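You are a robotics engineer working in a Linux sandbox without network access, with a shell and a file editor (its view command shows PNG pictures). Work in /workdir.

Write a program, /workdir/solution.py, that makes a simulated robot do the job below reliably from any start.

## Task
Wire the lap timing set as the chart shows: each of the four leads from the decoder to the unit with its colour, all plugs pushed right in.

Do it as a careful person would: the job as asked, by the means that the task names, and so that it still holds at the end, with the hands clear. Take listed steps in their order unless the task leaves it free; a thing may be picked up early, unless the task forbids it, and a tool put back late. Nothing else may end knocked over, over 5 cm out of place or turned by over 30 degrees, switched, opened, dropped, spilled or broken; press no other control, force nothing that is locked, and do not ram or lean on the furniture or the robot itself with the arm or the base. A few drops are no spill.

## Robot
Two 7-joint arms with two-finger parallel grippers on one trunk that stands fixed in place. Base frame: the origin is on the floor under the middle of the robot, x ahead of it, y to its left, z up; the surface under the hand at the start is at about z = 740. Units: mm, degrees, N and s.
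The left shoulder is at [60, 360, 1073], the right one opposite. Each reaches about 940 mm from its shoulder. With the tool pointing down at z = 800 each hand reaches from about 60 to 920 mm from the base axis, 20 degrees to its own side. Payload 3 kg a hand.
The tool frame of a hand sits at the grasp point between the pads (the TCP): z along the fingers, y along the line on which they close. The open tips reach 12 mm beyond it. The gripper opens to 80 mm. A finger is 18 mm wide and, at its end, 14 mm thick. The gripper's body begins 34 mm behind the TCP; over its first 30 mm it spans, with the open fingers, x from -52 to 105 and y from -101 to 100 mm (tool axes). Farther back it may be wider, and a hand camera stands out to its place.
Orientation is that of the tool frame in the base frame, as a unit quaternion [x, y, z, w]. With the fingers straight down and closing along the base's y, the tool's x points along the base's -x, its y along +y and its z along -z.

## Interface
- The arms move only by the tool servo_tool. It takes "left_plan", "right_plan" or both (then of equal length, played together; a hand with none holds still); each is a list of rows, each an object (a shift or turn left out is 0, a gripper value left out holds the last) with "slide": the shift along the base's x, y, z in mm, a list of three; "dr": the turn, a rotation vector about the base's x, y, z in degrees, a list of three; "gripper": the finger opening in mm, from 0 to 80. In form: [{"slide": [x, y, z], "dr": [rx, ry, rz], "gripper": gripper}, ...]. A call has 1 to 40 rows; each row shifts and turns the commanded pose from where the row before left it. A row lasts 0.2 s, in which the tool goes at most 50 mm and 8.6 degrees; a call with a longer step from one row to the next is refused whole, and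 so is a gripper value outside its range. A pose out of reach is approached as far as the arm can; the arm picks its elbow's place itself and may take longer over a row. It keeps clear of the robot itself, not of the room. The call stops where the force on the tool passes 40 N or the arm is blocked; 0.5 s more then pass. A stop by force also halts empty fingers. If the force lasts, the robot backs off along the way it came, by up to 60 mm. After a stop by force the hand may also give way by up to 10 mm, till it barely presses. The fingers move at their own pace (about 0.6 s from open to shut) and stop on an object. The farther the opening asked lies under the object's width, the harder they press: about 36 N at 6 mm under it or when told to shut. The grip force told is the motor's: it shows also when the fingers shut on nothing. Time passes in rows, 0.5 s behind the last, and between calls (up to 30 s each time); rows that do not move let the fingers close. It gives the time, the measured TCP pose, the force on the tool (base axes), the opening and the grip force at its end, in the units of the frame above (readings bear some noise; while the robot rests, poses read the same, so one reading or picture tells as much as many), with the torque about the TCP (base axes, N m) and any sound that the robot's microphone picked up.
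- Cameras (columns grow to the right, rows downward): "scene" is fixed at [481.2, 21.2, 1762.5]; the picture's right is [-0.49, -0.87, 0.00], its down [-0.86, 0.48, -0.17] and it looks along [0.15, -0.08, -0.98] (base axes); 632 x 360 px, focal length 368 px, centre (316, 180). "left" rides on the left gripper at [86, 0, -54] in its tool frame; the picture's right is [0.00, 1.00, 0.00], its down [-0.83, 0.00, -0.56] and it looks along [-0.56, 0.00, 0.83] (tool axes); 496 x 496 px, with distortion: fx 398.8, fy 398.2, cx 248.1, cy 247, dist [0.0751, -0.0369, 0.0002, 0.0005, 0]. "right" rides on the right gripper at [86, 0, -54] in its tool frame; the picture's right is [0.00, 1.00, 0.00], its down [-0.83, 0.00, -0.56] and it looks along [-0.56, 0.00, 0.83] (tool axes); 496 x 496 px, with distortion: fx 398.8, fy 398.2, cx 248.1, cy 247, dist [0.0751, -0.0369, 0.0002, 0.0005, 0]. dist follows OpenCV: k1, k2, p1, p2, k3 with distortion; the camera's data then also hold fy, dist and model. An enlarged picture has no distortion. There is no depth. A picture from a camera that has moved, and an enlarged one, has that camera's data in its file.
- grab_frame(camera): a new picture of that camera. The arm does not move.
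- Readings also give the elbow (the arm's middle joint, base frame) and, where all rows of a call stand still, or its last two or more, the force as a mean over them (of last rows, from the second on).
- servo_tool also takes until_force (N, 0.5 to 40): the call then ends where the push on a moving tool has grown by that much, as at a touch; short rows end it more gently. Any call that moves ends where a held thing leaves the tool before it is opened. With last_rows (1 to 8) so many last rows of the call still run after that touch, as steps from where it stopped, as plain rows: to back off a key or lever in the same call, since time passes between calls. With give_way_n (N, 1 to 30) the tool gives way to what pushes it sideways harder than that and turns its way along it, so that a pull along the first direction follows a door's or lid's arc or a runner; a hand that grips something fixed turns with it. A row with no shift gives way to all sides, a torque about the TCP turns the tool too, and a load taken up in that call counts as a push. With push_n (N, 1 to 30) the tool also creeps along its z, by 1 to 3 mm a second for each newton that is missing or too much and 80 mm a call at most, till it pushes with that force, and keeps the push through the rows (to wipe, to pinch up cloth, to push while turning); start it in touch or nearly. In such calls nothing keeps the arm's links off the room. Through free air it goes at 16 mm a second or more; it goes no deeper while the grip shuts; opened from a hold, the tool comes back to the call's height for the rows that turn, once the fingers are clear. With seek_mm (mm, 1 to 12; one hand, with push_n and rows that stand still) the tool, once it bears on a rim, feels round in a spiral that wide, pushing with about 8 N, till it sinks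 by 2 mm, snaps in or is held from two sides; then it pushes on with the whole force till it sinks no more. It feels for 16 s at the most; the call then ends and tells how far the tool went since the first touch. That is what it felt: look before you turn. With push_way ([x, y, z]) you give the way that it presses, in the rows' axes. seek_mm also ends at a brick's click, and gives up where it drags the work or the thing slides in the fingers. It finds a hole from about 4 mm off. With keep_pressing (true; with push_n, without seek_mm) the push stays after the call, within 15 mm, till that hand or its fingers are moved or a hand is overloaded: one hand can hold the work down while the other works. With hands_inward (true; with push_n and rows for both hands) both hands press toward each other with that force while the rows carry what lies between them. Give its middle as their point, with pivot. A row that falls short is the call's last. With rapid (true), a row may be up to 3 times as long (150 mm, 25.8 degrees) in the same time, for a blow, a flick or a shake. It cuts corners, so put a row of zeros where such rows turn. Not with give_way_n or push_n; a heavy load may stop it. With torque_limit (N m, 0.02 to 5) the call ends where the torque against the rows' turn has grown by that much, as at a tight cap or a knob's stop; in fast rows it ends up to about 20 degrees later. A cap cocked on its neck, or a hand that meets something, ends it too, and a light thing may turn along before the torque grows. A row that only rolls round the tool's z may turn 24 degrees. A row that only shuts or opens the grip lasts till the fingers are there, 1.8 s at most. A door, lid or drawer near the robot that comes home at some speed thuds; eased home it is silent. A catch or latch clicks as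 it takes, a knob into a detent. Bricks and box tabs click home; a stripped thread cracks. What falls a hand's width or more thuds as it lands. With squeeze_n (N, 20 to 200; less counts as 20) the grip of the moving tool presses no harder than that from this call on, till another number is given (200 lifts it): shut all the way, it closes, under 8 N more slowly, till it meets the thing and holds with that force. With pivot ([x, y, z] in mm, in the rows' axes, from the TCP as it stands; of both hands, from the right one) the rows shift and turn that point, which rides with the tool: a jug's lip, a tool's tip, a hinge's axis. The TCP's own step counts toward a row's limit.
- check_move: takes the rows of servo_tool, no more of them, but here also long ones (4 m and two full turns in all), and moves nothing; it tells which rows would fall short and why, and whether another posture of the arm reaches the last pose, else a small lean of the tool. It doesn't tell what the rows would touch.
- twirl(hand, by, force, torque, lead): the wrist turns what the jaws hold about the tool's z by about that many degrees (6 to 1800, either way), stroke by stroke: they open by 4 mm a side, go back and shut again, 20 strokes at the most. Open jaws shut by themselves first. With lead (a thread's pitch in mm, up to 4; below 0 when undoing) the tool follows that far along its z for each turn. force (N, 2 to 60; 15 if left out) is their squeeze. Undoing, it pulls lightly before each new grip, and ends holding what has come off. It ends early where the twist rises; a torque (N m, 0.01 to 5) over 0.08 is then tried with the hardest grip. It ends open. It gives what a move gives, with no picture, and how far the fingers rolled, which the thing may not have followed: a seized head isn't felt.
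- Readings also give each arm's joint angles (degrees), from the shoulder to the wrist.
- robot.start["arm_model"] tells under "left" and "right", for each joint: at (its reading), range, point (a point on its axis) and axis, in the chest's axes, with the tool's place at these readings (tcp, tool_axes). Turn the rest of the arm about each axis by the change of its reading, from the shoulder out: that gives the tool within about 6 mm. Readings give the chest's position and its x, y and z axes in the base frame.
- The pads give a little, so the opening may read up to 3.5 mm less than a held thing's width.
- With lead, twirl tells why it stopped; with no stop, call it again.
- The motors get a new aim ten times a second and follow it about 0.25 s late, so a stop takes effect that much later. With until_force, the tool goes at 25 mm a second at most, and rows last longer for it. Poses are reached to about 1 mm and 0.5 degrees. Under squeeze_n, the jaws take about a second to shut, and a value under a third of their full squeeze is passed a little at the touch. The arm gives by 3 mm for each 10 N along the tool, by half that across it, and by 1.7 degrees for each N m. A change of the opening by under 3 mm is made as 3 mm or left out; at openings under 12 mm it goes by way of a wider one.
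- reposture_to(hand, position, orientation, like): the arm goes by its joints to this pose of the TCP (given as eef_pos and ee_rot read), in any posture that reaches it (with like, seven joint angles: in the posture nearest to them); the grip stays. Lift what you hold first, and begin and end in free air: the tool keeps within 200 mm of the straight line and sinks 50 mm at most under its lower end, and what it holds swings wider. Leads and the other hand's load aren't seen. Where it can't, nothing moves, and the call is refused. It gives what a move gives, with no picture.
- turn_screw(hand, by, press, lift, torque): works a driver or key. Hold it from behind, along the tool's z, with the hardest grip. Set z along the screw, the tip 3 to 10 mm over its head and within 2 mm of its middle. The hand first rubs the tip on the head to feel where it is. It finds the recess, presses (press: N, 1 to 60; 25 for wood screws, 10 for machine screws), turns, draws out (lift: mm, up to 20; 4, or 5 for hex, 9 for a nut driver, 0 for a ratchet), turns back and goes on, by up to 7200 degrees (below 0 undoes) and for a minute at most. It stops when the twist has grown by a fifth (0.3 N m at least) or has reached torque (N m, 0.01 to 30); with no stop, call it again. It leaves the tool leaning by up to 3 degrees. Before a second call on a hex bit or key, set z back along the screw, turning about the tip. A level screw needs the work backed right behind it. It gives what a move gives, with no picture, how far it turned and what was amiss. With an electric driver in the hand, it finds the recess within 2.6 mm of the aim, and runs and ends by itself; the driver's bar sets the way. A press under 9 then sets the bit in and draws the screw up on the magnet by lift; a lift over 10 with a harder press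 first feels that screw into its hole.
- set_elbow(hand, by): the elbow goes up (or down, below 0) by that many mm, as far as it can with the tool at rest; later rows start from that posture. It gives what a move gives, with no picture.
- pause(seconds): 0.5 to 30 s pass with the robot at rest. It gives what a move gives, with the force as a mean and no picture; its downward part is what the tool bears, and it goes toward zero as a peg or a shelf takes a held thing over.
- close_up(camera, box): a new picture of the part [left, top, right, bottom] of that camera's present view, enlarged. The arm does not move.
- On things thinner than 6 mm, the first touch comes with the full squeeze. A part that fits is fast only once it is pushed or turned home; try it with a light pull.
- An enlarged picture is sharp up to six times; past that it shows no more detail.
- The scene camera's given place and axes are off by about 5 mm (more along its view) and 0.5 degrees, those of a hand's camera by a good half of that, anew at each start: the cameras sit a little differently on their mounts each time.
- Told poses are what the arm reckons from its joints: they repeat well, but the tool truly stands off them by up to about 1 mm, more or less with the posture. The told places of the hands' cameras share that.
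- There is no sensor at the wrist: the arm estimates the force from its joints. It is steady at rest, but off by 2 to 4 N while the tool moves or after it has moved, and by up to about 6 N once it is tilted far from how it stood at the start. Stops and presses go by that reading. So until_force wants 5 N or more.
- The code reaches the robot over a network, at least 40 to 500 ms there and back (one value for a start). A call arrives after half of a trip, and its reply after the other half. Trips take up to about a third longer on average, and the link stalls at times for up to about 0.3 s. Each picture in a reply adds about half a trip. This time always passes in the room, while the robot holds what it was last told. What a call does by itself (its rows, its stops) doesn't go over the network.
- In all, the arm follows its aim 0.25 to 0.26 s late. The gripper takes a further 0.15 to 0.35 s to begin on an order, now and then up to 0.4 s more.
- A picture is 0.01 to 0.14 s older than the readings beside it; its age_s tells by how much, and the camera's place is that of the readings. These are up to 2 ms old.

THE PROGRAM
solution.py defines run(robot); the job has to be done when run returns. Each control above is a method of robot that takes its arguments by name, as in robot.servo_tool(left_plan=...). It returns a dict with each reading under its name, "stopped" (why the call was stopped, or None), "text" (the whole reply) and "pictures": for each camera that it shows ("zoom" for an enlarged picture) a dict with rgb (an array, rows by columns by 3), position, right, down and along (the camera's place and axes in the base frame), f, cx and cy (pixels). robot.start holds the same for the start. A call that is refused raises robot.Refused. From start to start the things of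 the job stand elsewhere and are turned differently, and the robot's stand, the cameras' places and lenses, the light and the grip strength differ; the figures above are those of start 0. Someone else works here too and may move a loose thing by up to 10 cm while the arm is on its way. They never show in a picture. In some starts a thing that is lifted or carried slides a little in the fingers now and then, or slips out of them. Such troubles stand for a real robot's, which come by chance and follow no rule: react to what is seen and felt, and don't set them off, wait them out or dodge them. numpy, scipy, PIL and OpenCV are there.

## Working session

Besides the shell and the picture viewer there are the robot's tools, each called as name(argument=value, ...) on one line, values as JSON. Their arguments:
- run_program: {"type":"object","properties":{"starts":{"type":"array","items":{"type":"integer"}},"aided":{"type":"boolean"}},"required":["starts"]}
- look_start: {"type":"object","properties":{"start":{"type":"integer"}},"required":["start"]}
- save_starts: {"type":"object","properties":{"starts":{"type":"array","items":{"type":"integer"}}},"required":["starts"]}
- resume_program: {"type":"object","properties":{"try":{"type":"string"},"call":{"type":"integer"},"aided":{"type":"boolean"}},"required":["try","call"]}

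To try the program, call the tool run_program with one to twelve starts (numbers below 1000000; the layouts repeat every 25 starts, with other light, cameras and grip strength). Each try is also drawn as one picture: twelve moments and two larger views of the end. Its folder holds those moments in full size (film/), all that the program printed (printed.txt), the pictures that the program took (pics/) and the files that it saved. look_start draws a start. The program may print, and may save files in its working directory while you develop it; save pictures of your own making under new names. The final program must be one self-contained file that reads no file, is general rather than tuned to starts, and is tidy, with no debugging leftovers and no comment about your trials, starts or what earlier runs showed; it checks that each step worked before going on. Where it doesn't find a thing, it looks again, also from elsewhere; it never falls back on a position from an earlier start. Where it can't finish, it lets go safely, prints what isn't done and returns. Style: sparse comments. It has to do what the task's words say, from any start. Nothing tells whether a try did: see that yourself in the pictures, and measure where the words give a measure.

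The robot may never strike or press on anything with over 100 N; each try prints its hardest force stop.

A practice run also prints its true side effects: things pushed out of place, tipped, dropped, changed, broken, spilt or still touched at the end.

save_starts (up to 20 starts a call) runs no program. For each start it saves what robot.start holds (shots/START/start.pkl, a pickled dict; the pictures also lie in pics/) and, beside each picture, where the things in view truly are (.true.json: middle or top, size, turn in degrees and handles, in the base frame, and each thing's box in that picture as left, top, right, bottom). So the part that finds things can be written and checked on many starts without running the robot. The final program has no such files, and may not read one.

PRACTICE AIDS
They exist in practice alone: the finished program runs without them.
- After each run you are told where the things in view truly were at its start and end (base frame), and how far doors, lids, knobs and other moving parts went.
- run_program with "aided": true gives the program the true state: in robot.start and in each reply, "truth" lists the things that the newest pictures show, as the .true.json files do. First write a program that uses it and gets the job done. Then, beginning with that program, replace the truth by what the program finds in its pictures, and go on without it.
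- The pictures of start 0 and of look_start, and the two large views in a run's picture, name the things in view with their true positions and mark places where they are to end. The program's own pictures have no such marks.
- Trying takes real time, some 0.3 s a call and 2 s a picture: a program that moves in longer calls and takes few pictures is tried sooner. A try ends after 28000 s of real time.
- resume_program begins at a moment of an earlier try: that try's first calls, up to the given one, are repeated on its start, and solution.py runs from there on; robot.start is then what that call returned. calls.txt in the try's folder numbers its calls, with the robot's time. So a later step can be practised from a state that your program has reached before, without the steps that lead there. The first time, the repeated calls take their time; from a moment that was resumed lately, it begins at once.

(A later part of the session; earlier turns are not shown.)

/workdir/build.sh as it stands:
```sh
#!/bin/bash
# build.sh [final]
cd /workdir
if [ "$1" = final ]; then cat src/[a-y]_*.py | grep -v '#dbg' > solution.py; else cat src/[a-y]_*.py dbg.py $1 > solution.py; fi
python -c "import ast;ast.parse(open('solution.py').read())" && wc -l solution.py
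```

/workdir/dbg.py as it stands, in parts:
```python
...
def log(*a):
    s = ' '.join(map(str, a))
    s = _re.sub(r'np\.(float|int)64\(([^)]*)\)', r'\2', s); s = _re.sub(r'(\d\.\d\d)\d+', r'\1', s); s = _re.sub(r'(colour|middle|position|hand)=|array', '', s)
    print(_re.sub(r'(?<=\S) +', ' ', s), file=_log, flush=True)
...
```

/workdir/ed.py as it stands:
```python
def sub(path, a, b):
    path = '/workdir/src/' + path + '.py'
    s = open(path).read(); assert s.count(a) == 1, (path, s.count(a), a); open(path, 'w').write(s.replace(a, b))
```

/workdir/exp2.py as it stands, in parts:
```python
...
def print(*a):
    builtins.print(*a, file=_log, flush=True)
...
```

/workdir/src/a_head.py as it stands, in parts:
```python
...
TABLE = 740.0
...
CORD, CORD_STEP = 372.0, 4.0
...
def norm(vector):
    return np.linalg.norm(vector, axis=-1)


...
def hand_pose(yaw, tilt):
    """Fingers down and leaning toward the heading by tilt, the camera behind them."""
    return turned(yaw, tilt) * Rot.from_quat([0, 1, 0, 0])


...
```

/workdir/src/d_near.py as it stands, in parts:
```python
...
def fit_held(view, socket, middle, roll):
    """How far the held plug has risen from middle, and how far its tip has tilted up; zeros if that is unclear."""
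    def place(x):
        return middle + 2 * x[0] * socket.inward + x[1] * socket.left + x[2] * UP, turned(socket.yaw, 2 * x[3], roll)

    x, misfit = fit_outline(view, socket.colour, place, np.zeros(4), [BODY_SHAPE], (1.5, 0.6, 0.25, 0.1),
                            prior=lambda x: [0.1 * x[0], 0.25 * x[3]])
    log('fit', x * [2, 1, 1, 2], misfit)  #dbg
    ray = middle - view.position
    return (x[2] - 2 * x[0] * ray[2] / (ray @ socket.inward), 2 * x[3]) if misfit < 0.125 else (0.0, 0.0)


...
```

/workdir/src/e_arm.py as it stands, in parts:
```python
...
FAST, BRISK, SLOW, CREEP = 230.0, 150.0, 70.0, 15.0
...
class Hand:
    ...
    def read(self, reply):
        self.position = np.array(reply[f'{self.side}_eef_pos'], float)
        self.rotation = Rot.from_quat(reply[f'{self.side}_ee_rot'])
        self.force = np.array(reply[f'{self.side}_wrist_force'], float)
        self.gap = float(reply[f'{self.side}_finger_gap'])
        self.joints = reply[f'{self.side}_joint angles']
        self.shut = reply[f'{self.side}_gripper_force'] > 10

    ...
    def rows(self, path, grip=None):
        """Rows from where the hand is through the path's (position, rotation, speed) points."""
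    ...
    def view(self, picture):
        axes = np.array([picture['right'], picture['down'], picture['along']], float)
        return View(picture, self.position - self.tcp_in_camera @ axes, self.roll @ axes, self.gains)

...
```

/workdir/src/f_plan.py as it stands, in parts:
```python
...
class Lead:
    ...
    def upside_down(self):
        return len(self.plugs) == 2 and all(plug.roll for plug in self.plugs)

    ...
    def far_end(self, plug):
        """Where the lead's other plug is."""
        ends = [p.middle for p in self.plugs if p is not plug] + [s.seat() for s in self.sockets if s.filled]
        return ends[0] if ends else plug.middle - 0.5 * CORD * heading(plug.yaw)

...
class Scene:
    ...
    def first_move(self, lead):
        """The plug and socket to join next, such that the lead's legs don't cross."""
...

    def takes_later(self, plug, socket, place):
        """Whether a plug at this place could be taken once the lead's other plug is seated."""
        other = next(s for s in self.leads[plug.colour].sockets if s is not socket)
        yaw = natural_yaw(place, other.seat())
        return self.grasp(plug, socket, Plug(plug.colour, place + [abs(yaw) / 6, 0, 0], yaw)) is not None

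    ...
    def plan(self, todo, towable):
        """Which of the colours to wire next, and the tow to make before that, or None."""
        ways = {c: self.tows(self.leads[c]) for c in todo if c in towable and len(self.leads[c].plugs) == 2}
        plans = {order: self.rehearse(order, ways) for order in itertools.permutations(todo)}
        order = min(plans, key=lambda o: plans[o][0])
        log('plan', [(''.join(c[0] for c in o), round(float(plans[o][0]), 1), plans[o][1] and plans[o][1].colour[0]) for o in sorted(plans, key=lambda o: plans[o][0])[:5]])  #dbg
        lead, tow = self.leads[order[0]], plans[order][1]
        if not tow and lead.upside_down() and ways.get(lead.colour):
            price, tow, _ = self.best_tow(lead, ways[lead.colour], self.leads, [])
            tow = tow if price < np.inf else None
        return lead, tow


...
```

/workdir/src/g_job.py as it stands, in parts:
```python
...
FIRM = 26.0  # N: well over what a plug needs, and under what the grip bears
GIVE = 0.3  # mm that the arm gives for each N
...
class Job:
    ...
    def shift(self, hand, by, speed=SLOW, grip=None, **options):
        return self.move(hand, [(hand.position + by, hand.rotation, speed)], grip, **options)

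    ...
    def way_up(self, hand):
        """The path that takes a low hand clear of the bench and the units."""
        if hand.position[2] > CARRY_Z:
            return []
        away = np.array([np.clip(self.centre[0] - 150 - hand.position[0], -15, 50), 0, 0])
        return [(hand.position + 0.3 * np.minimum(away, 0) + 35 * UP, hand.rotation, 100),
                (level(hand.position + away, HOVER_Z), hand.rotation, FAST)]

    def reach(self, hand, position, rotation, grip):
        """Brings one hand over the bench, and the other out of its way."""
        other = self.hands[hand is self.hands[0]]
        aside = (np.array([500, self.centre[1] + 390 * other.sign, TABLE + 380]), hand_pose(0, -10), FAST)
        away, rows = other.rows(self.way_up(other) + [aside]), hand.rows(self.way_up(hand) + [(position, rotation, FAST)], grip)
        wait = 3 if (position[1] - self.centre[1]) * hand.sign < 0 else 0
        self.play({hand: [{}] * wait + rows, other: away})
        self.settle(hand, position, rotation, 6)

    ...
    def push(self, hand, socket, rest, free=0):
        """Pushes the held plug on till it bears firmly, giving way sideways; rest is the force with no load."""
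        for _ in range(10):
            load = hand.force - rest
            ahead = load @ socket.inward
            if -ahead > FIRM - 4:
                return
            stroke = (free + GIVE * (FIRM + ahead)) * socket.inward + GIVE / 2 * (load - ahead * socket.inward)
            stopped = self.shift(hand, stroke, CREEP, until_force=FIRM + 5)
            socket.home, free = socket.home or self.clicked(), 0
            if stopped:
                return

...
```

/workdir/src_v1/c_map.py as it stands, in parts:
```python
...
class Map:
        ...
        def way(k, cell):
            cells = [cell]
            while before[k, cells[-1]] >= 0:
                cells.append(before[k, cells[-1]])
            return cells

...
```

```bash
cd /workdir; grep -E '^(scene|== |plan|!!)' runs/020_start123/log.txt | cut -c1-330 | sed -n '/scene 7/,/scene 15/p'; python rep.py 020 123:6-15 >/dev/null
```

```text
scene 7 r -- (576,-244,-5,0.04) (575,-325,4,0.03) L372 u | y -H (713,254,32,0.07) L388 u
plan [('yr', 0.0, None), ('ry', 7.5, None)]
== seat Plug('yellow', ([713.6, 254.9, 746.5]), yaw=32.05, roll=0.0, misfit=0.06) yellow socket of the unit [765.2 152.1 780. ] left
scene 8 r -- (577,-244,-5,0.03) (575,-325,4,0.03) L372 u
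plan [('r', 0.0, None)]
== relay Plug('red', ([ 575.6, -325.1, 746.5]), yaw=4.90, roll=0.0, misfit=0.02) Plug('red', ([ 647.6, -349.1, 746.5]), yaw=-0.0, roll=0.0, misfit=0.0) True (Grasp(right, ([ 575.6, -325.1, 755. ]), yaw=4.90, tilt=0, gap=27.0, cost=0.0), Grasp(right, ([ 647.6, -349.1, 756. ]), yaw=0.0, tilt=0, gap=24.0, cost=0.0), True)
scene 9 r -- (581,-242,16,0.03) (646,-349,0,0.04) L376 u
plan [('r', 0.0, None)]
== relay Plug('red', ([ 646.4, -349.8, 746.5]), yaw=-0.99, roll=0.0, misfit=0.03) Plug('red', ([ 682.4, -445.8, 746.5]), yaw=-0.0, roll=0.0, misfit=0.0) True (Grasp(right, ([ 646.4, -349.8, 755. ]), yaw=-0.99, tilt=0, gap=27.0, cost=0.0), Grasp(right, ([ 682.4, -445.8, 756. ]), yaw=0.0, tilt=0, gap=24.0, cost=0.07), True)
scene 10 r -- (585,-241,50,0.03) (680,-446,-2,0.03) L376 u
plan [('r', 0.0, None)]
== relay Plug('red', ([ 585.5, -241.2, 746.5]), yaw=50.13, roll=0.0, misfit=0.03) Plug('red', ([ 561.5, -205.2, 746.5]), yaw=63.01, roll=0.0, misfit=0.0) False (Grasp(right, ([ 585.5, -241.2, 755. ]), yaw=50.13, tilt=0, gap=27.0, cost=0.0), Grasp(right, ([ 561.5, -205.2, 756. ]), yaw=63.01, tilt=0, gap=24.0, cost=0.0), True)
scene 11 r -- (561,-206,63,0.03) (681,-445,-9,0.04) L376 u
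plan [('r', 0.0, None)]
== relay Plug('red', ([ 561.8, -206.2, 746.5]), yaw=63.45, roll=0.0, misfit=0.03) Plug('red', ([ 549.8, -182.2, 746.5]), yaw=70.64, roll=0.0, misfit=0.0) False (Grasp(right, ([ 561.8, -206.2, 756. ]), yaw=63.45, tilt=25, gap=27.0, cost=0.27), Grasp(right, ([ 549.8, -182.2, 757. ]), yaw=70.64, tilt=25, gap=24.0, cost=0.49), True)
scene 12 r -- (549,-182,70,0.03) (681,-444,-15,0.03) L376 u
plan [('r', 0.0, None)]
== seat Plug('red', ([ 549.7, -182.7, 746.5]), yaw=70.04, roll=0.0, misfit=0.03) red socket of the unit [765.1 252. 780. ] left
scene 13 r H- (594,-105,-111,0.05) L384 u
plan [('r', 0.0, None)]
== relay Plug('red', ([ 594.5, -105.2, 746.5]), yaw=-111.34, roll=0.0, misfit=0.04) Plug('red', ([618.5, -57.2, 746.5]), yaw=-79.66, roll=0.0, misfit=0.0) False (Grasp(left, ([613.8, -44.7, 754. ]), yaw=-97.41, tilt=25, gap=16.0, cost=0.26), Grasp(left, ([607.2, 4.8, 755. ]), yaw=-79.66, tilt=25, gap=24.0, cost=0.0), False)
scene 14 r H- (567,-47,-102,0.04) L388 u
plan [('r', 0.0, None)]
== seat Plug('red', ([567.5, -47.8, 746.5]), yaw=-102.84, roll=0.0, misfit=0.03) red socket of the decoder [765.4 16.1 780. ] left
scene 15 
```

View /workdir/v/a.png

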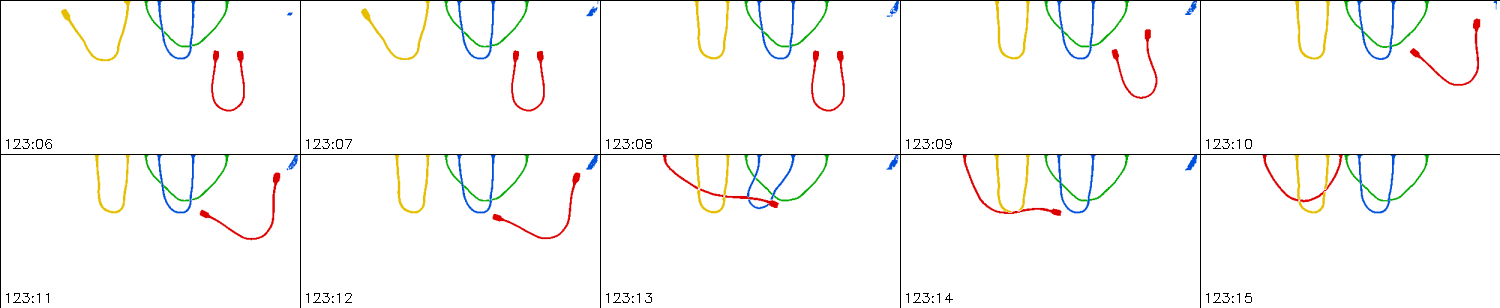

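```bash
cd /workdir; python - <<'E'
import glob,re,numpy as np
out=[]
for d in sorted(glob.glob('runs/019_start*')+glob.glob('runs/020_start*')):
    L=open(d+'/log.txt').read().split('\n')
    for i,l in enumerate(L):
        if l.startswith('scene'): sc=l
        if l.startswith('== seat'):
            c=re.search(r'(red|yellow|green|blue)',l).group()
            nums=[float(x) for x in re.findall(r'-?\d+\.?\d*',l)]
            p=np.array(nums[:2]); s=np.array(nums[-3:-1])
            part=[q for q in re.sub(r'^scene \d+ ','',sc).split(' | ') if q.startswith(c[0]+' ')][0]
            P=[np.array([float(a),float(b)]) for a,b in re.findall(r'\((-?\d+),(-?\d+),',part)]
            if len(P)==2:
                o=max(P,key=lambda q:np.linalg.norm(q-p))
                nxt=[x for x in L[i+1:] if x.startswith('scene')][0]
                part2=[q for q in re.sub(r'^scene \d+ ','',nxt).split(' | ') if q.startswith(c[0]+' ')]
                out.append((round(np.linalg.norm(o-s)),round(np.linalg.norm(p-s)),d[5:],c,o,part2))
for r in sorted(out,key=lambda r:-r[0])[:16]: print(*r)
print(len(out))
E
```

```text
701 485 020_start123 red [ 681. -444.] ['r H- (594,-105,-111,0.05) L384 u']
475 412 020_start117 red [ 494. -142.] ['r H- (549,32,-81,0.04) L380 u']
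474 410 020_start122 blue [573. 263.] ['b -H (562,124,89,0.04) L380 u']
445 371 019_start112 red [479. -89.] ['r H- (546,39,-83,0.04) L388 u']
436 365 019_start103 red [ 632. -165.] ['r H- (636,-1,-52,0.04) L384 u']
435 361 020_start116 red [517.  -6.] ['r H- (561,121,-81,0.03) L384 u']
432 368 020_start115 red [502. -92.] ['r H- (557,29,-81,0.03) L388 u']
427 357 020_start124 red [ 517. -201.] ['r H- (563,-87,-82,0.03) L384 u']
425 360 020_start110 red [ 658. -111.] ['r H- (646,50,-56,0.04) L384 u']
422 356 019_start102 blue [522.  73.] ['b -H (564,-56,81,0.05) L388 u']
420 352 019_start104 red [519. -38.] ['r H- (556,55,-86,0.04) L388 u']
413 353 020_start109 red [520. -83.] ['r H- (543,-23,-99,0.03) L384 u']
411 370 019_start108 red [518. -80.] ['r H- (543,-23,-99,0.04) L380 u']
407 349 019_start107 blue [484. 173.] ['b -H (515,123,100,0.04) L384 u']
401 347 020_start114 red [505. -53.] ['r H- (529,-17,-103,0.04) L388 u']
390 346 020_start119 blue [501. 116.] ['b -H (527,90,103,0.04) L380 u']
101
```

```bash
cd /workdir; python - <<'E'
from ed import sub
sub('g_job', "self.centre[1] + 390 * other.sign, TABLE + 380]), hand_pose(0, -10), FAST)\n        away, rows = other.rows(self.way_up(other) + [aside]), hand.rows(self.way_up(hand) + [(position, rotation, FAST)], grip)\n",
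 "self.centre[1] + 390 * other.sign, TABLE + 530]), hand_pose(0, -10), FAST)\n        away = other.rows(self.way_up(other) + [aside])\n        rows = hand.rows(self.way_up(hand) + [(position, rotation, FAST)], grip)\n")
sub('d_near', """    ray = middle - view.position
    return (x[2] - 2 * x[0] * ray[2] / (ray @ socket.inward), 2 * x[3]) if misfit < 0.125 else (0.0, 0.0)
""", """    if misfit > (0.095 if socket.colour == 'blue' else 0.125):
        return 0.0, 0.0
    ray = middle - view.position
    return x[2] - 2 * x[0] * ray[2] / (ray @ socket.inward), 2 * x[3]
""")
sub('g_job', """        for _ in range(10):
            load = hand.force - rest
            ahead = load @ socket.inward
            if -ahead > FIRM - 4:
                return
            stroke = (free + GIVE * (FIRM + ahead)) * socket.inward + GIVE / 2 * (load - ahead * socket.inward)
            stopped = self.shift(hand, stroke, CREEP, until_force=FIRM + 5)
""", """        for _ in range(10):
            force = FIRM + 4 * (socket.filled and not socket.home)
            load = hand.force - rest
            ahead = load @ socket.inward
            if -ahead > force - 4:
                return
            stroke = (free + GIVE * (force + ahead)) * socket.inward + GIVE / 2 * (load - ahead * socket.inward)
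            stopped = self.shift(hand, stroke, CREEP, until_force=force + 5)
""")
sub('f_plan', """        if not tow and lead.upside_down() and ways.get(lead.colour):
""", """        if not tow and ways.get(lead.colour) and (lead.upside_down() or self.far_off(lead)):
""")
sub('f_plan', """    def takes_later(self, plug, socket, place):
""", """    def far_off(self, lead):
        \"\"\"Whether seating the lead's first plug would drag the second one a long way.\"\"\"
        plug, socket = self.first_move(lead)
        return norm(lead.far_end(plug) - socket.point) > CORD + 140

    def takes_later(self, plug, socket, place):
""")
E
./build.sh
```

```text
1353 solution.py
```

run_program(starts=[120,121,123,124,225,226,227,228,229,230,231,232])

```text
start 120: the program ran to its end; ended at 517 s after 249 calls; force stops 0; side effects: none; picture: runs/022_start120/film.png
truly, at the start (base frame, mm): red lead middle [583.0, -15.0, 743.0]; red plug middle [701.0, -31.0, 746.0], turned -115.0 degrees; red plug middle [672.0, -94.0, 746.0], turned -115.0 degrees; yellow lead middle [489.0, 167.0, 743.0]; yellow plug middle [601.0, 212.0, 746.0], turned -85.0 degrees; yellow plug middle [608.0, 142.0, 746.0], turned -85.0 degrees; blue lead middle [540.0, 81.0, 743.0]; blue plug middle [658.0, 102.0, 746.0], turned -97.0 degrees; blue plug middle [650.0, 33.0, 746.0], turned -97.0 degrees; green lead middle [554.0, -219.0, 743.0]; green plug middle [668.0, -186.0, 746.0], turned -91.0 degrees; green plug middle [667.0, -256.0, 746.0], turned -91.0 degrees; wiring chart middle [952.0, -12.0, 926.0], turned -89.0 degrees
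truly, at the end (base frame, mm): red lead middle [654.0, 132.0, 764.0]; red plug middle [752.0, 250.0, 780.0], turned -90.0 degrees; red plug middle [752.0, 15.0, 780.0], turned -90.0 degrees; yellow lead middle [641.0, 103.0, 759.0]; yellow plug middle [754.0, 150.0, 780.0], turned -90.0 degrees; yellow plug middle [754.0, 55.0, 780.0], turned -90.0 degrees; blue lead middle [641.0, -116.0, 760.0]; blue plug middle [754.0, -65.0, 780.0], turned -90.0 degrees; blue plug middle [754.0, -170.0, 780.0], turned -90.0 degrees; green lead middle [658.0, -150.0, 760.0]; green plug middle [752.0, -25.0, 780.0], turned -90.0 degrees; green plug middle [752.0, -275.0, 780.0], turned -90.0 degrees
All four leads are wired and pushed home.

start 121: the program ran to its end; ended at 415 s after 227 calls; force stops 0; side effects: none; picture: runs/022_start121/film.png
truly, at the start (base frame, mm): red lead middle [518.0, -68.0, 743.0]; red plug middle [628.0, -25.0, 746.0], turned -86.0 degrees; red plug middle [633.0, -94.0, 746.0], turned -86.0 degrees; yellow lead middle [504.0, 165.0, 743.0]; yellow plug middle [603.0, 235.0, 746.0], turned -72.0 degrees; yellow plug middle [625.0, 169.0, 746.0], turned -72.0 degrees; blue lead middle [563.0, 47.0, 743.0]; blue plug middle [678.0, 85.0, 746.0], turned -89.0 degrees; blue plug middle [679.0, 15.0, 746.0], turned -89.0 degrees; green lead middle [588.0, -154.0, 743.0]; green plug middle [703.0, -124.0, 746.0], turned -93.0 degrees; green plug middle [700.0, -194.0, 746.0], turned -93.0 degrees; wiring chart middle [953.0, -18.0, 926.0], turned -89.0 degrees
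truly, at the end (base frame, mm): red lead middle [654.0, 133.0, 765.0]; red plug middle [752.0, 250.0, 780.0], turned -90.0 degrees; red plug middle [752.0, 15.0, 780.0], turned -90.0 degrees; yellow lead middle [641.0, 101.0, 759.0]; yellow plug middle [754.0, 150.0, 780.0], turned -90.0 degrees; yellow plug middle [754.0, 55.0, 780.0], turned -90.0 degrees; blue lead middle [641.0, -118.0, 760.0]; blue plug middle [754.0, -65.0, 780.0], turned -90.0 degrees; blue plug middle [754.0, -170.0, 780.0], turned -90.0 degrees; green lead middle [658.0, -150.0, 760.0]; green plug middle [752.0, -25.0, 780.0], turned -90.0 degrees; green plug middle [752.0, -275.0, 780.0], turned -90.0 degrees
All four leads are wired and pushed home.

start 123: the program ran to its end; ended at 546 s after 297 calls; force stops 0; side effects: none; picture: runs/022_start123/film.png
truly, at the start (base frame, mm): red lead middle [558.0, -60.0, 743.0]; red plug middle [675.0, -72.0, 746.0], turned -114.0 degrees; red plug middle [647.0, -136.0, 746.0], turned -114.0 degrees; yellow lead middle [602.0, 207.0, 743.0]; yellow plug middle [713.0, 255.0, 746.0], turned -84.0 degrees; yellow plug middle [721.0, 185.0, 746.0], turned -84.0 degrees; blue lead middle [528.0, 82.0, 743.0]; blue plug middle [648.0, 72.0, 746.0], turned -112.0 degrees; blue plug middle [622.0, 7.0, 746.0], turned -112.0 degrees; green lead middle [466.0, -118.0, 743.0]; green plug middle [583.0, -97.0, 746.0], turned -97.0 degrees; green plug middle [574.0, -167.0, 746.0], turned -97.0 degrees
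truly, at the end (base frame, mm): red lead middle [654.0, 133.0, 764.0]; red plug middle [752.0, 250.0, 780.0], turned -90.0 degrees; red plug middle [752.0, 15.0, 780.0], turned -90.0 degrees; yellow lead middle [641.0, 100.0, 759.0]; yellow plug middle [754.0, 150.0, 780.0], turned -90.0 degrees; yellow plug middle [754.0, 55.0, 780.0], turned -90.0 degrees; blue lead middle [641.0, -119.0, 760.0]; blue plug middle [753.0, -64.0, 780.0], turned -90.0 degrees; blue plug middle [754.0, -170.0, 780.0], turned -90.0 degrees; green lead middle [658.0, -150.0, 760.0]; green plug middle [752.0, -24.0, 780.0], turned -90.0 degrees; green plug middle [752.0, -274.0, 780.0], turned -90.0 degrees
Trying again: stopped in row 6 (right hand): the held thing left the tool; the commanded pose is now the measured one.
Trying again: there is no plug in the yellow socket of the unit.
All four leads are wired and pushed home.

start 124: the program ran to its end; ended at 488 s after 251 calls; force stops 0; side effects: none; picture: runs/022_start124/film.png
truly, at the start (base frame, mm): red lead middle [605.0, -172.0, 743.0]; red plug middle [720.0, -140.0, 746.0], turned -91.0 degrees; red plug middle [718.0, -210.0, 746.0], turned -91.0 degrees; yellow lead middle [519.0, 173.0, 743.0]; yellow plug middle [638.0, 175.0, 746.0], turned -106.0 degrees; yellow plug middle [621.0, 103.0, 747.0], turned -110.0 degrees; blue lead middle [576.0, 66.0, 743.0]; blue plug middle [688.0, 22.0, 746.0], turned -129.0 degrees; blue plug middle [645.0, -33.0, 746.0], turned -128.0 degrees; green lead middle [584.0, -449.0, 743.0]; green plug middle [659.0, -357.0, 746.0], turned -56.0 degrees; green plug middle [697.0, -416.0, 746.0], turned -56.0 degrees
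truly, at the end (base frame, mm): red lead middle [655.0, 33.0, 760.0]; red plug middle [752.0, 150.0, 780.0], turned -90.0 degrees; red plug middle [752.0, -85.0, 780.0], turned -90.0 degrees; yellow lead middle [641.0, 1.0, 760.0]; yellow plug middle [754.0, 50.0, 780.0], turned -90.0 degrees; yellow plug middle [754.0, -45.0, 780.0], turned -90.0 degrees; blue lead middle [641.0, -218.0, 760.0]; blue plug middle [754.0, -165.0, 780.0], turned -90.0 degrees; blue plug middle [754.0, -270.0, 780.0], turned -90.0 degrees; green lead middle [658.0, -250.0, 759.0]; green plug middle [751.0, -125.0, 780.0], turned -90.0 degrees; green plug middle [752.0, -375.0, 780.0], turned -90.0 degrees
All four leads are wired and pushed home.

start 225: the program ran to its end; ended at 521 s after 257 calls; force stops 0; side effects: none; picture: runs/022_start225/film.png
truly, at the start (base frame, mm): red lead middle [557.0, -21.0, 743.0]; red plug middle [674.0, -39.0, 746.0], turned -116.0 degrees; red plug middle [644.0, -102.0, 746.0], turned -116.0 degrees; yellow lead middle [475.0, 211.0, 744.0]; yellow plug middle [589.0, 251.0, 746.0], turned -88.0 degrees; yellow plug middle [592.0, 181.0, 747.0], turned -88.0 degrees; blue lead middle [581.0, 167.0, 743.0]; blue plug middle [700.0, 152.0, 746.0], turned -114.0 degrees; blue plug middle [672.0, 89.0, 746.0], turned -114.0 degrees; green lead middle [595.0, -323.0, 743.0]; green plug middle [696.0, -262.0, 746.0], turned -76.0 degrees; green plug middle [713.0, -329.0, 746.0], turned -76.0 degrees
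truly, at the end (base frame, mm): red lead middle [655.0, 133.0, 760.0]; red plug middle [752.0, 250.0, 780.0], turned -90.0 degrees; red plug middle [752.0, 15.0, 780.0], turned -90.0 degrees; yellow lead middle [641.0, 101.0, 760.0]; yellow plug middle [754.0, 150.0, 780.0], turned -90.0 degrees; yellow plug middle [754.0, 55.0, 780.0], turned -90.0 degrees; blue lead middle [641.0, -119.0, 760.0]; blue plug middle [754.0, -65.0, 780.0], turned -90.0 degrees; blue plug middle [754.0, -170.0, 780.0], turned -90.0 degrees; green lead middle [659.0, -150.0, 760.0]; green plug middle [752.0, -25.0, 780.0], turned -90.0 degrees; green plug middle [752.0, -275.0, 780.0], turned -90.0 degrees
All four leads are wired and pushed home.

start 226: the program ran to its end; ended at 528 s after 266 calls; force stops 1, the hardest at 40 N; side effects: none; picture: runs/022_start226/film.png
truly, at the start (base frame, mm): red lead middle [539.0, -29.0, 743.0]; red plug middle [656.0, -56.0, 746.0], turned -114.0 degrees; red plug middle [620.0, -116.0, 746.0], turned -121.0 degrees; yellow lead middle [488.0, 116.0, 743.0]; yellow plug middle [608.0, 100.0, 746.0], turned -114.0 degrees; yellow plug middle [579.0, 37.0, 747.0], turned -117.0 degrees; blue lead middle [600.0, 49.0, 743.0]; blue plug middle [717.0, 78.0, 746.0], turned -92.0 degrees; blue plug middle [714.0, 8.0, 746.0], turned -93.0 degrees; green lead middle [542.0, -368.0, 743.0]; green plug middle [625.0, -283.0, 746.0], turned -61.0 degrees; green plug middle [658.0, -345.0, 746.0], turned -61.0 degrees
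truly, at the end (base frame, mm): red lead middle [654.0, 83.0, 765.0]; red plug middle [752.0, 200.0, 780.0], turned -90.0 degrees; red plug middle [752.0, -35.0, 780.0], turned -90.0 degrees; yellow lead middle [641.0, 50.0, 759.0]; yellow plug middle [754.0, 100.0, 780.0], turned -90.0 degrees; yellow plug middle [754.0, 5.0, 780.0], turned -90.0 degrees; blue lead middle [641.0, -168.0, 760.0]; blue plug middle [754.0, -114.0, 780.0], turned -90.0 degrees; blue plug middle [754.0, -220.0, 780.0], turned -90.0 degrees; green lead middle [659.0, -200.0, 760.0]; green plug middle [752.0, -74.0, 780.0], turned -90.0 degrees; green plug middle [752.0, -325.0, 780.0], turned -90.0 degrees
All four leads are wired and pushed home.

start 227: the program ran to its end; ended at 511 s after 279 calls; force stops 0; side effects: none; picture: runs/022_start227/film.png
truly, at the start (base frame, mm): red lead middle [530.0, -178.0, 743.0]; red plug middle [614.0, -94.0, 746.0], turned -62.0 degrees; red plug middle [647.0, -156.0, 746.0], turned -62.0 degrees; yellow lead middle [574.0, 126.0, 743.0]; yellow plug middle [684.0, 175.0, 746.0], turned -83.0 degrees; yellow plug middle [693.0, 105.0, 746.0], turned -83.0 degrees; blue lead middle [561.0, -55.0, 743.0]; blue plug middle [654.0, 21.0, 746.0], turned -68.0 degrees; blue plug middle [681.0, -43.0, 746.0], turned -68.0 degrees; green lead middle [602.0, -403.0, 743.0]; green plug middle [711.0, -359.0, 746.0], turned -85.0 degrees; green plug middle [717.0, -428.0, 746.0], turned -85.0 degrees
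truly, at the end (base frame, mm): red lead middle [654.0, 33.0, 765.0]; red plug middle [752.0, 150.0, 780.0], turned -90.0 degrees; red plug middle [752.0, -85.0, 780.0], turned -90.0 degrees; yellow lead middle [641.0, 2.0, 759.0]; yellow plug middle [754.0, 50.0, 780.0], turned -90.0 degrees; yellow plug middle [754.0, -45.0, 780.0], turned -90.0 degrees; blue lead middle [641.0, -219.0, 760.0]; blue plug middle [754.0, -165.0, 780.0], turned -90.0 degrees; blue plug middle [754.0, -270.0, 780.0], turned -90.0 degrees; green lead middle [658.0, -250.0, 761.0]; green plug middle [752.0, -125.0, 780.0], turned -90.0 degrees; green plug middle [751.0, -375.0, 780.0], turned -90.0 degrees
Trying again: there is no plug in the green socket of the unit.
Trying again: the green cord was missed.
All four leads are wired and pushed home.

start 228: the program ran to its end; ended at 479 s after 277 calls; force stops 0; side effects: none; picture: runs/022_start228/film.png
truly, at the start (base frame, mm): red lead middle [573.0, -162.0, 743.0]; red plug middle [671.0, -100.0, 746.0], turned -73.0 degrees; red plug middle [693.0, -160.0, 746.0], turned -78.0 degrees; yellow lead middle [450.0, 176.0, 743.0]; yellow plug middle [567.0, 206.0, 746.0], turned -93.0 degrees; yellow plug middle [564.0, 136.0, 746.0], turned -93.0 degrees; blue lead middle [521.0, 39.0, 743.0]; blue plug middle [633.0, 83.0, 746.0], turned -85.0 degrees; blue plug middle [639.0, 14.0, 746.0], turned -85.0 degrees; green lead middle [568.0, -243.0, 744.0]; green plug middle [687.0, -215.0, 746.0], turned -90.0 degrees; green plug middle [676.0, -282.0, 746.0], turned -97.0 degrees
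truly, at the end (base frame, mm): red lead middle [655.0, 132.0, 759.0]; red plug middle [752.0, 250.0, 780.0], turned -90.0 degrees; red plug middle [752.0, 15.0, 780.0], turned -90.0 degrees; yellow lead middle [641.0, 104.0, 760.0]; yellow plug middle [754.0, 150.0, 780.0], turned -90.0 degrees; yellow plug middle [754.0, 55.0, 780.0], turned -90.0 degrees; blue lead middle [641.0, -119.0, 760.0]; blue plug middle [754.0, -65.0, 780.0], turned -90.0 degrees; blue plug middle [754.0, -170.0, 780.0], turned -90.0 degrees; green lead middle [658.0, -150.0, 760.0]; green plug middle [752.0, -25.0, 780.0], turned -90.0 degrees; green plug middle [752.0, -275.0, 780.0], turned -90.0 degrees
Trying again: the plug did not enter the red socket of the decoder.
All four leads are wired and pushed home.

start 229: the program ran to its end; ended at 462 s after 256 calls; force stops 0; side effects: none; picture: runs/022_start229/film.png
truly, at the start (base frame, mm): red lead middle [560.0, -13.0, 743.0]; red plug middle [673.0, 23.0, 746.0], turned -89.0 degrees; red plug middle [674.0, -47.0, 746.0], turned -89.0 degrees; yellow lead middle [483.0, 241.0, 743.0]; yellow plug middle [602.0, 267.0, 746.0], turned -93.0 degrees; yellow plug middle [594.0, 198.0, 747.0], turned -94.0 degrees; blue lead middle [601.0, 188.0, 743.0]; blue plug middle [718.0, 157.0, 746.0], turned -122.0 degrees; blue plug middle [681.0, 98.0, 746.0], turned -122.0 degrees; green lead middle [481.0, -120.0, 743.0]; green plug middle [599.0, -119.0, 746.0], turned -106.0 degrees; green plug middle [580.0, -186.0, 746.0], turned -106.0 degrees; wiring chart middle [951.0, 51.0, 926.0], turned -89.0 degrees
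truly, at the end (base frame, mm): red lead middle [654.0, 183.0, 764.0]; red plug middle [752.0, 300.0, 780.0], turned -90.0 degrees; red plug middle [752.0, 65.0, 780.0], turned -90.0 degrees; yellow lead middle [641.0, 151.0, 759.0]; yellow plug middle [754.0, 200.0, 780.0], turned -90.0 degrees; yellow plug middle [754.0, 105.0, 780.0], turned -90.0 degrees; blue lead middle [641.0, -69.0, 760.0]; blue plug middle [753.0, -15.0, 780.0], turned -90.0 degrees; blue plug middle [754.0, -119.0, 780.0], turned -90.0 degrees; green lead middle [658.0, -100.0, 760.0]; green plug middle [752.0, 25.0, 780.0], turned -90.0 degrees; green plug middle [752.0, -225.0, 780.0], turned -90.0 degrees
Trying again: stopped in row 9 (right hand): the held thing left the tool; the commanded pose is now the measured one.
All four leads are wired and pushed home.

start 230: the program ran to its end; ended at 410 s after 225 calls; force stops 0; side effects: none; picture: runs/022_start230/film.png
truly, at the start (base frame, mm): red lead middle [563.0, -32.0, 743.0]; red plug middle [682.0, -15.0, 746.0], turned -92.0 degrees; red plug middle [668.0, -83.0, 746.0], turned -99.0 degrees; yellow lead middle [528.0, 284.0, 743.0]; yellow plug middle [646.0, 256.0, 746.0], turned -120.0 degrees; yellow plug middle [610.0, 196.0, 746.0], turned -120.0 degrees; blue lead middle [603.0, -23.0, 744.0]; blue plug middle [709.0, 24.0, 746.0], turned -86.0 degrees; blue plug middle [726.0, -48.0, 746.0], turned -90.0 degrees; green lead middle [536.0, -295.0, 743.0]; green plug middle [609.0, -202.0, 746.0], turned -56.0 degrees; green plug middle [649.0, -260.0, 746.0], turned -56.0 degrees
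truly, at the end (base frame, mm): red lead middle [654.0, 132.0, 765.0]; red plug middle [752.0, 250.0, 780.0], turned -90.0 degrees; red plug middle [752.0, 15.0, 780.0], turned -90.0 degrees; yellow lead middle [641.0, 104.0, 759.0]; yellow plug middle [754.0, 150.0, 780.0], turned -90.0 degrees; yellow plug middle [754.0, 55.0, 780.0], turned -90.0 degrees; blue lead middle [641.0, -119.0, 760.0]; blue plug middle [754.0, -65.0, 780.0], turned -90.0 degrees; blue plug middle [754.0, -170.0, 780.0], turned -90.0 degrees; green lead middle [658.0, -150.0, 760.0]; green plug middle [752.0, -25.0, 780.0], turned -90.0 degrees; green plug middle [752.0, -275.0, 780.0], turned -90.0 degrees
All four leads are wired and pushed home.

start 231: the program ran to its end; ended at 461 s after 233 calls; force stops 0; side effects: none; picture: runs/022_start231/film.png
truly, at the start (base frame, mm): red lead middle [575.0, -34.0, 744.0]; red plug middle [688.0, -69.0, 747.0], turned -123.0 degrees; red plug middle [651.0, -127.0, 747.0], turned -127.0 degrees; yellow lead middle [509.0, 179.0, 743.0]; yellow plug middle [627.0, 201.0, 746.0], turned -96.0 degrees; yellow plug middle [620.0, 132.0, 746.0], turned -96.0 degrees; blue lead middle [592.0, -25.0, 744.0]; blue plug middle [670.0, 66.0, 746.0], turned -55.0 degrees; blue plug middle [706.0, 10.0, 746.0], turned -56.0 degrees; green lead middle [543.0, -365.0, 743.0]; green plug middle [629.0, -284.0, 746.0], turned -64.0 degrees; green plug middle [660.0, -346.0, 746.0], turned -64.0 degrees; wiring chart middle [955.0, 63.0, 926.0], turned -91.0 degrees
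truly, at the end (base frame, mm): red lead middle [653.0, 82.0, 764.0]; red plug middle [752.0, 200.0, 780.0], turned -90.0 degrees; red plug middle [752.0, -34.0, 780.0], turned -91.0 degrees; yellow lead middle [641.0, 59.0, 759.0]; yellow plug middle [754.0, 100.0, 780.0], turned -90.0 degrees; yellow plug middle [754.0, 5.0, 780.0], turned -90.0 degrees; blue lead middle [641.0, -169.0, 760.0]; blue plug middle [754.0, -115.0, 780.0], turned -90.0 degrees; blue plug middle [754.0, -220.0, 780.0], turned -90.0 degrees; green lead middle [658.0, -200.0, 760.0]; green plug middle [752.0, -75.0, 780.0], turned -90.0 degrees; green plug middle [752.0, -325.0, 780.0], turned -90.0 degrees
Trying again: the blue cord was missed.
All four leads are wired and pushed home.

start 232: the program ran to its end; ended at 537 s after 266 calls; force stops 0; side effects: none; picture: runs/022_start232/film.png
truly, at the start (base frame, mm): red lead middle [594.0, 32.0, 743.0]; red plug middle [712.0, 45.0, 746.0], turned -101.0 degrees; red plug middle [699.0, -24.0, 746.0], turned -101.0 degrees; yellow lead middle [493.0, 259.0, 743.0]; yellow plug middle [608.0, 296.0, 746.0], turned -89.0 degrees; yellow plug middle [609.0, 226.0, 746.0], turned -89.0 degrees; blue lead middle [571.0, 184.0, 743.0]; blue plug middle [693.0, 205.0, 746.0], turned -103.0 degrees; blue plug middle [677.0, 137.0, 746.0], turned -103.0 degrees; green lead middle [554.0, -104.0, 743.0]; green plug middle [666.0, -141.0, 746.0], turned -126.0 degrees; green plug middle [625.0, -198.0, 746.0], turned -126.0 degrees
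truly, at the end (base frame, mm): red lead middle [654.0, 183.0, 764.0]; red plug middle [752.0, 300.0, 780.0], turned -90.0 degrees; red plug middle [752.0, 65.0, 780.0], turned -90.0 degrees; yellow lead middle [641.0, 155.0, 759.0]; yellow plug middle [754.0, 200.0, 780.0], turned -90.0 degrees; yellow plug middle [754.0, 105.0, 780.0], turned -89.0 degrees; blue lead middle [642.0, -77.0, 760.0]; blue plug middle [754.0, -14.0, 780.0], turned -90.0 degrees; blue plug middle [754.0, -119.0, 780.0], turned -90.0 degrees; green lead middle [658.0, -100.0, 760.0]; green plug middle [752.0, 25.0, 780.0], turned -90.0 degrees; green plug middle [752.0, -225.0, 780.0], turned -90.0 degrees
Not done: yellow socket of the unit
```

```bash
cd /workdir; python rep.py 022; F() { sed -e 's/ j \[[^]]*\] ely [0-9]*//' | cut -c1-250; }; echo; grep -n -B7 -A3 'stopped' runs/022_start226/log.txt | grep -B7 -A3 '40' | F | head -40; echo 232; awk '/== seat.*yellow socket of the unit/{f=1} f{print; n++} n>42{exit}' runs/022_start232/log.txt | F | tail -34
```

```text
120: tb^ Y Y R R G G B rb rb B pg pb pb pg pr py py pr => All four lea
121: tr G G B B Y Y R R pg pb pb pg pr py py pr => All four lea
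123: tr^ G G B B[stopped in row 6 (right hand): the held thing] B{nosnap} pb Y Y{nosnap} py[there is no plug in the yellow socket of the ] Y tr tr^ R R pg pb pb pg pr py py pr => All four lea
124: tr G G ty ty B B R R Y Y pg pb pb pg pr py py pr => All four lea
225: tr rg G G ty^ rb B B R R Y Y pg pb pb pg pr py py pr => All four lea
226: tr G G ty^ rb B B Y Y{nosnap} py py R R pg pb pb pg pr py py pr => All four lea
227: tb Y Y R R G G{pop} pg[there is no plug in the green socket of the u] rg[the green cord was missed] rg G rb B B pg pb pb pg pr py py pr => All four lea
228: tb tg rr R R{nosnap}[the plug did not enter the red socket of the ] R Y Y G G rb B B pg pb pb pg pr py py pr => All four lea
229: tr G[stopped in row 9 (right hand): the held thing] G G ty^ rb B B Y Y R R pg pb pb pg pr py py pr => All four lea
230: Y Y tb^ R R G G B B pg pb pb pg pr py py pr => All four lea
231: tr G G tb^[the blue cord was missed] B B Y Y R R pg pb pb pg pr py py pr => All four lea
232: tb Y Y{nosnap} py py py py rr R R G G B B pg pb pb pg pr py pr => Not done: ye

80-  t153.8 l [715.4 78.7 756.7] F [-0.6 1.9 -1.3] g 15.3 26.2 
81-  t155.9 l [689.2 64.9 768.6] F [ 1.8 0.8 -0.6] g 15.3 25.7 
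82:  t157.6 l [690.5 64.9 762.4] F [-1. 1.8 -1.2] g 15.3 25.9 ["stopped in row 4 (left hand): the force on the tool changed by as much as was asked; the commanded pose now lies on the row's line, as far along as th"]
83-  t158.9 l [690. 64.1 762.3] F [-1.5 1.4 -0.3] g 24.3 0.1 
84-  t163.0 l [ 501.1 135.8 1149.1] F [ 0.3 -1. 1. ] g 80.1 0.1 
85-scene 5 r -- (502,-17,-3,0.04) (492,-95,3,0.03) L372 u | y -- (609,201,-1,0.06) (598,132,11,0.09) L376 u | b -- (689,62,-3,0.04) (711,6,-4,0.05) L372 u
--
179-scene 9 r -- (502,-16,-3,0.04) (493,-95,3,0.04) L376 u | y fH L404 u
180-== press yellow socket of the unit left
181-  t309.4 l [736.1 100.2 850.4] F [-1.1 1.4 -0.1] g 24.9 0.0 
182-  t311.1 l [736.8 100. 805.7] F [ 1.5 1.6 -0.4] g 24.9 0.1 
183-  t313.3 l [737.5 99.9 789. ] F [-1. 2.9 0. ] g 24.9 0.0 
184-  t314.7 l [737. 99.8 789. ] F [ 0.4 1.9 -1.4] g 15.3 26.2 
185-  t316.2 l [739.1 99.3 789. ] F [-19. 6.9 3.4] g 15.3 26.0 
186:  t317.8 l [741.9 99.7 789.1] F [ 1.8 1.2 -1.5] g 15.3 26.0 ['stopped in row 2 (left hand): the force on the tool passed its limit at 40 N (the readings are from after the stop); the commanded pose is now the mea']
187-  t319.0 l [741.9 99.7 789.2] F [-0.9 1.4 -1.1] g 25.2 0.1 
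188-  t322.9 l [ 500.7 135.5 1149.6] F [-0.6 1.8 1.5] g 80.1 0.0 
189-scene 10 r -- (502,-17,-4,0.03) (493,-95,2,0.04) L372 u | y fH L396 u
232
held 0.65 2.63 socket [0. 1.7 1.2] 0.99
  t93.8 l [724.1 199. 788.3] F [ 0.5 0.5 -0.9] g 14.8 44.3 
  t95.0 l [723.4 200.7 789.5] F [-0.3 0. -0.7] g 14.8 44.5 
  t96.2 l [723.9 199.8 789.1] F [ 0.4 0.3 -1.1] g 14.8 43.9 
touch at [730. 199.7 789.9]
  t98.1 l [735.5 200.2 789.8] F [-5.5 2.1 -1.2] g 14.8 44.1 
  t99.6 l [737.4 200. 790. ] F [-17.2 3. 1.9] g 14.8 44.0 
  t100.6 l [738.4 199.9 790. ] F [-22.7 3.3 3.5] g 14.8 44.0 
depth 8.42 home False
  t101.8 l [738.4 200. 789.9] F [-9.5 1.7 0.1] g 14.8 44.1 
  t103.7 l [738.3 200. 789.8] F [-0.3 0.4 -2. ] g 25.1 0.0 
  t107.8 l [ 503.8 233.5 1151.3] F [0.1 0. 0.4] g 79.4 0.2 
scene 3 r -- (713,46,-8,0.04) (699,-22,-9,0.04) L372 u | y fH L404 u | g -- (667,-140,-34,0.03) (626,-198,-34,0.03) L372 u | b -- (489,162,18,0.03) (516,95,20,0.03) L372 u
== press yellow socket of the unit left
  t115.2 l [742.1 200. 849.4] F [ 0.6 0.3 -2.1] g 25.5 0.1 
  t116.9 l [740.3 199.6 806.4] F [-0.3 -0.6 -2.7] g 25.5 0.0 
  t119.2 l [742. 199.3 789.8] F [-0.1 0.4 -0.7] g 25.5 0.0 
  t120.8 l [741.8 199.4 789.6] F [-0.8 0.4 -0.7] g 15.2 44.1 
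  t122.4 l [743.4 199.5 789.2] F [-24.7 1. -1.8] g 15.2 43.9 
  t123.5 l [743.9 199.6 789.1] F [-29.5 2.2 -0.4] g 15.2 43.6 
  t124.7 l [744.2 199.9 789.2] F [-11.5 -1.6 -2. ] g 15.2 44.5 ['heard: snap']
  t126.5 l [744.2 199.8 789.3] F [ 0.2 -0.1 -1.2] g 25.1 0.0 
  t130.7 l [ 502.8 230.8 1151.3] F [0.3 2.1 0.3] g 79.4 0.1 
scene 4 r -- (715,41,-12,0.04) (699,-22,-9,0.04) L376 u | y fH L400 u | g -- (667,-140,-34,0.03) (626,-197,-35,0.03) L372 u | b -- (489,162,19,0.04) (517,95,20,0.03) L372 u
== press yellow socket of the unit left
  t137.4 l [740.8 198.7 850.3] F [-0.2 -0.5 -2.7] g 24.3 0.1 
  t139.2 l [740.9 200.7 805.6] F [ 0.2 0.9 -2.1] g 24.3 0.1 
  t141.4 l [741.9 199.7 790.1] F [-0.3 -0.1 -1.8] g 24.3 0.1 
  t143.1 l [741.7 199.9 790.1] F [-0.7 0.3 -1.9] g 14.8 44.2 
  t144.8 l [742.8 199.6 789.9] F [-29.2 2.2 2.6] g 14.8 43.9 
  t145.9 l [742.8 199.6 789.9] F [-9.3 2.2 -0.2] g 14.8 43.9 
  t148.0 l [742.8 199.6 790. ] F [-0.1 -0.2 -0.7] g 25.1 0.1 
  t152.0 l [ 502. 233.1 1150.8] F [ 1.6 -0.3 -0.3] g 79.8 0.0 
scene 5 r -- (715,41,-12,0.04) (699,-22,-9,0.04) L372 u | y fH L400 u | g -- (666,-141,-34,0.04) (625,-198,-35,0.03) L372 u | b -- (489,162,18,0.03) (517,95,20,0.03) L372 u
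```

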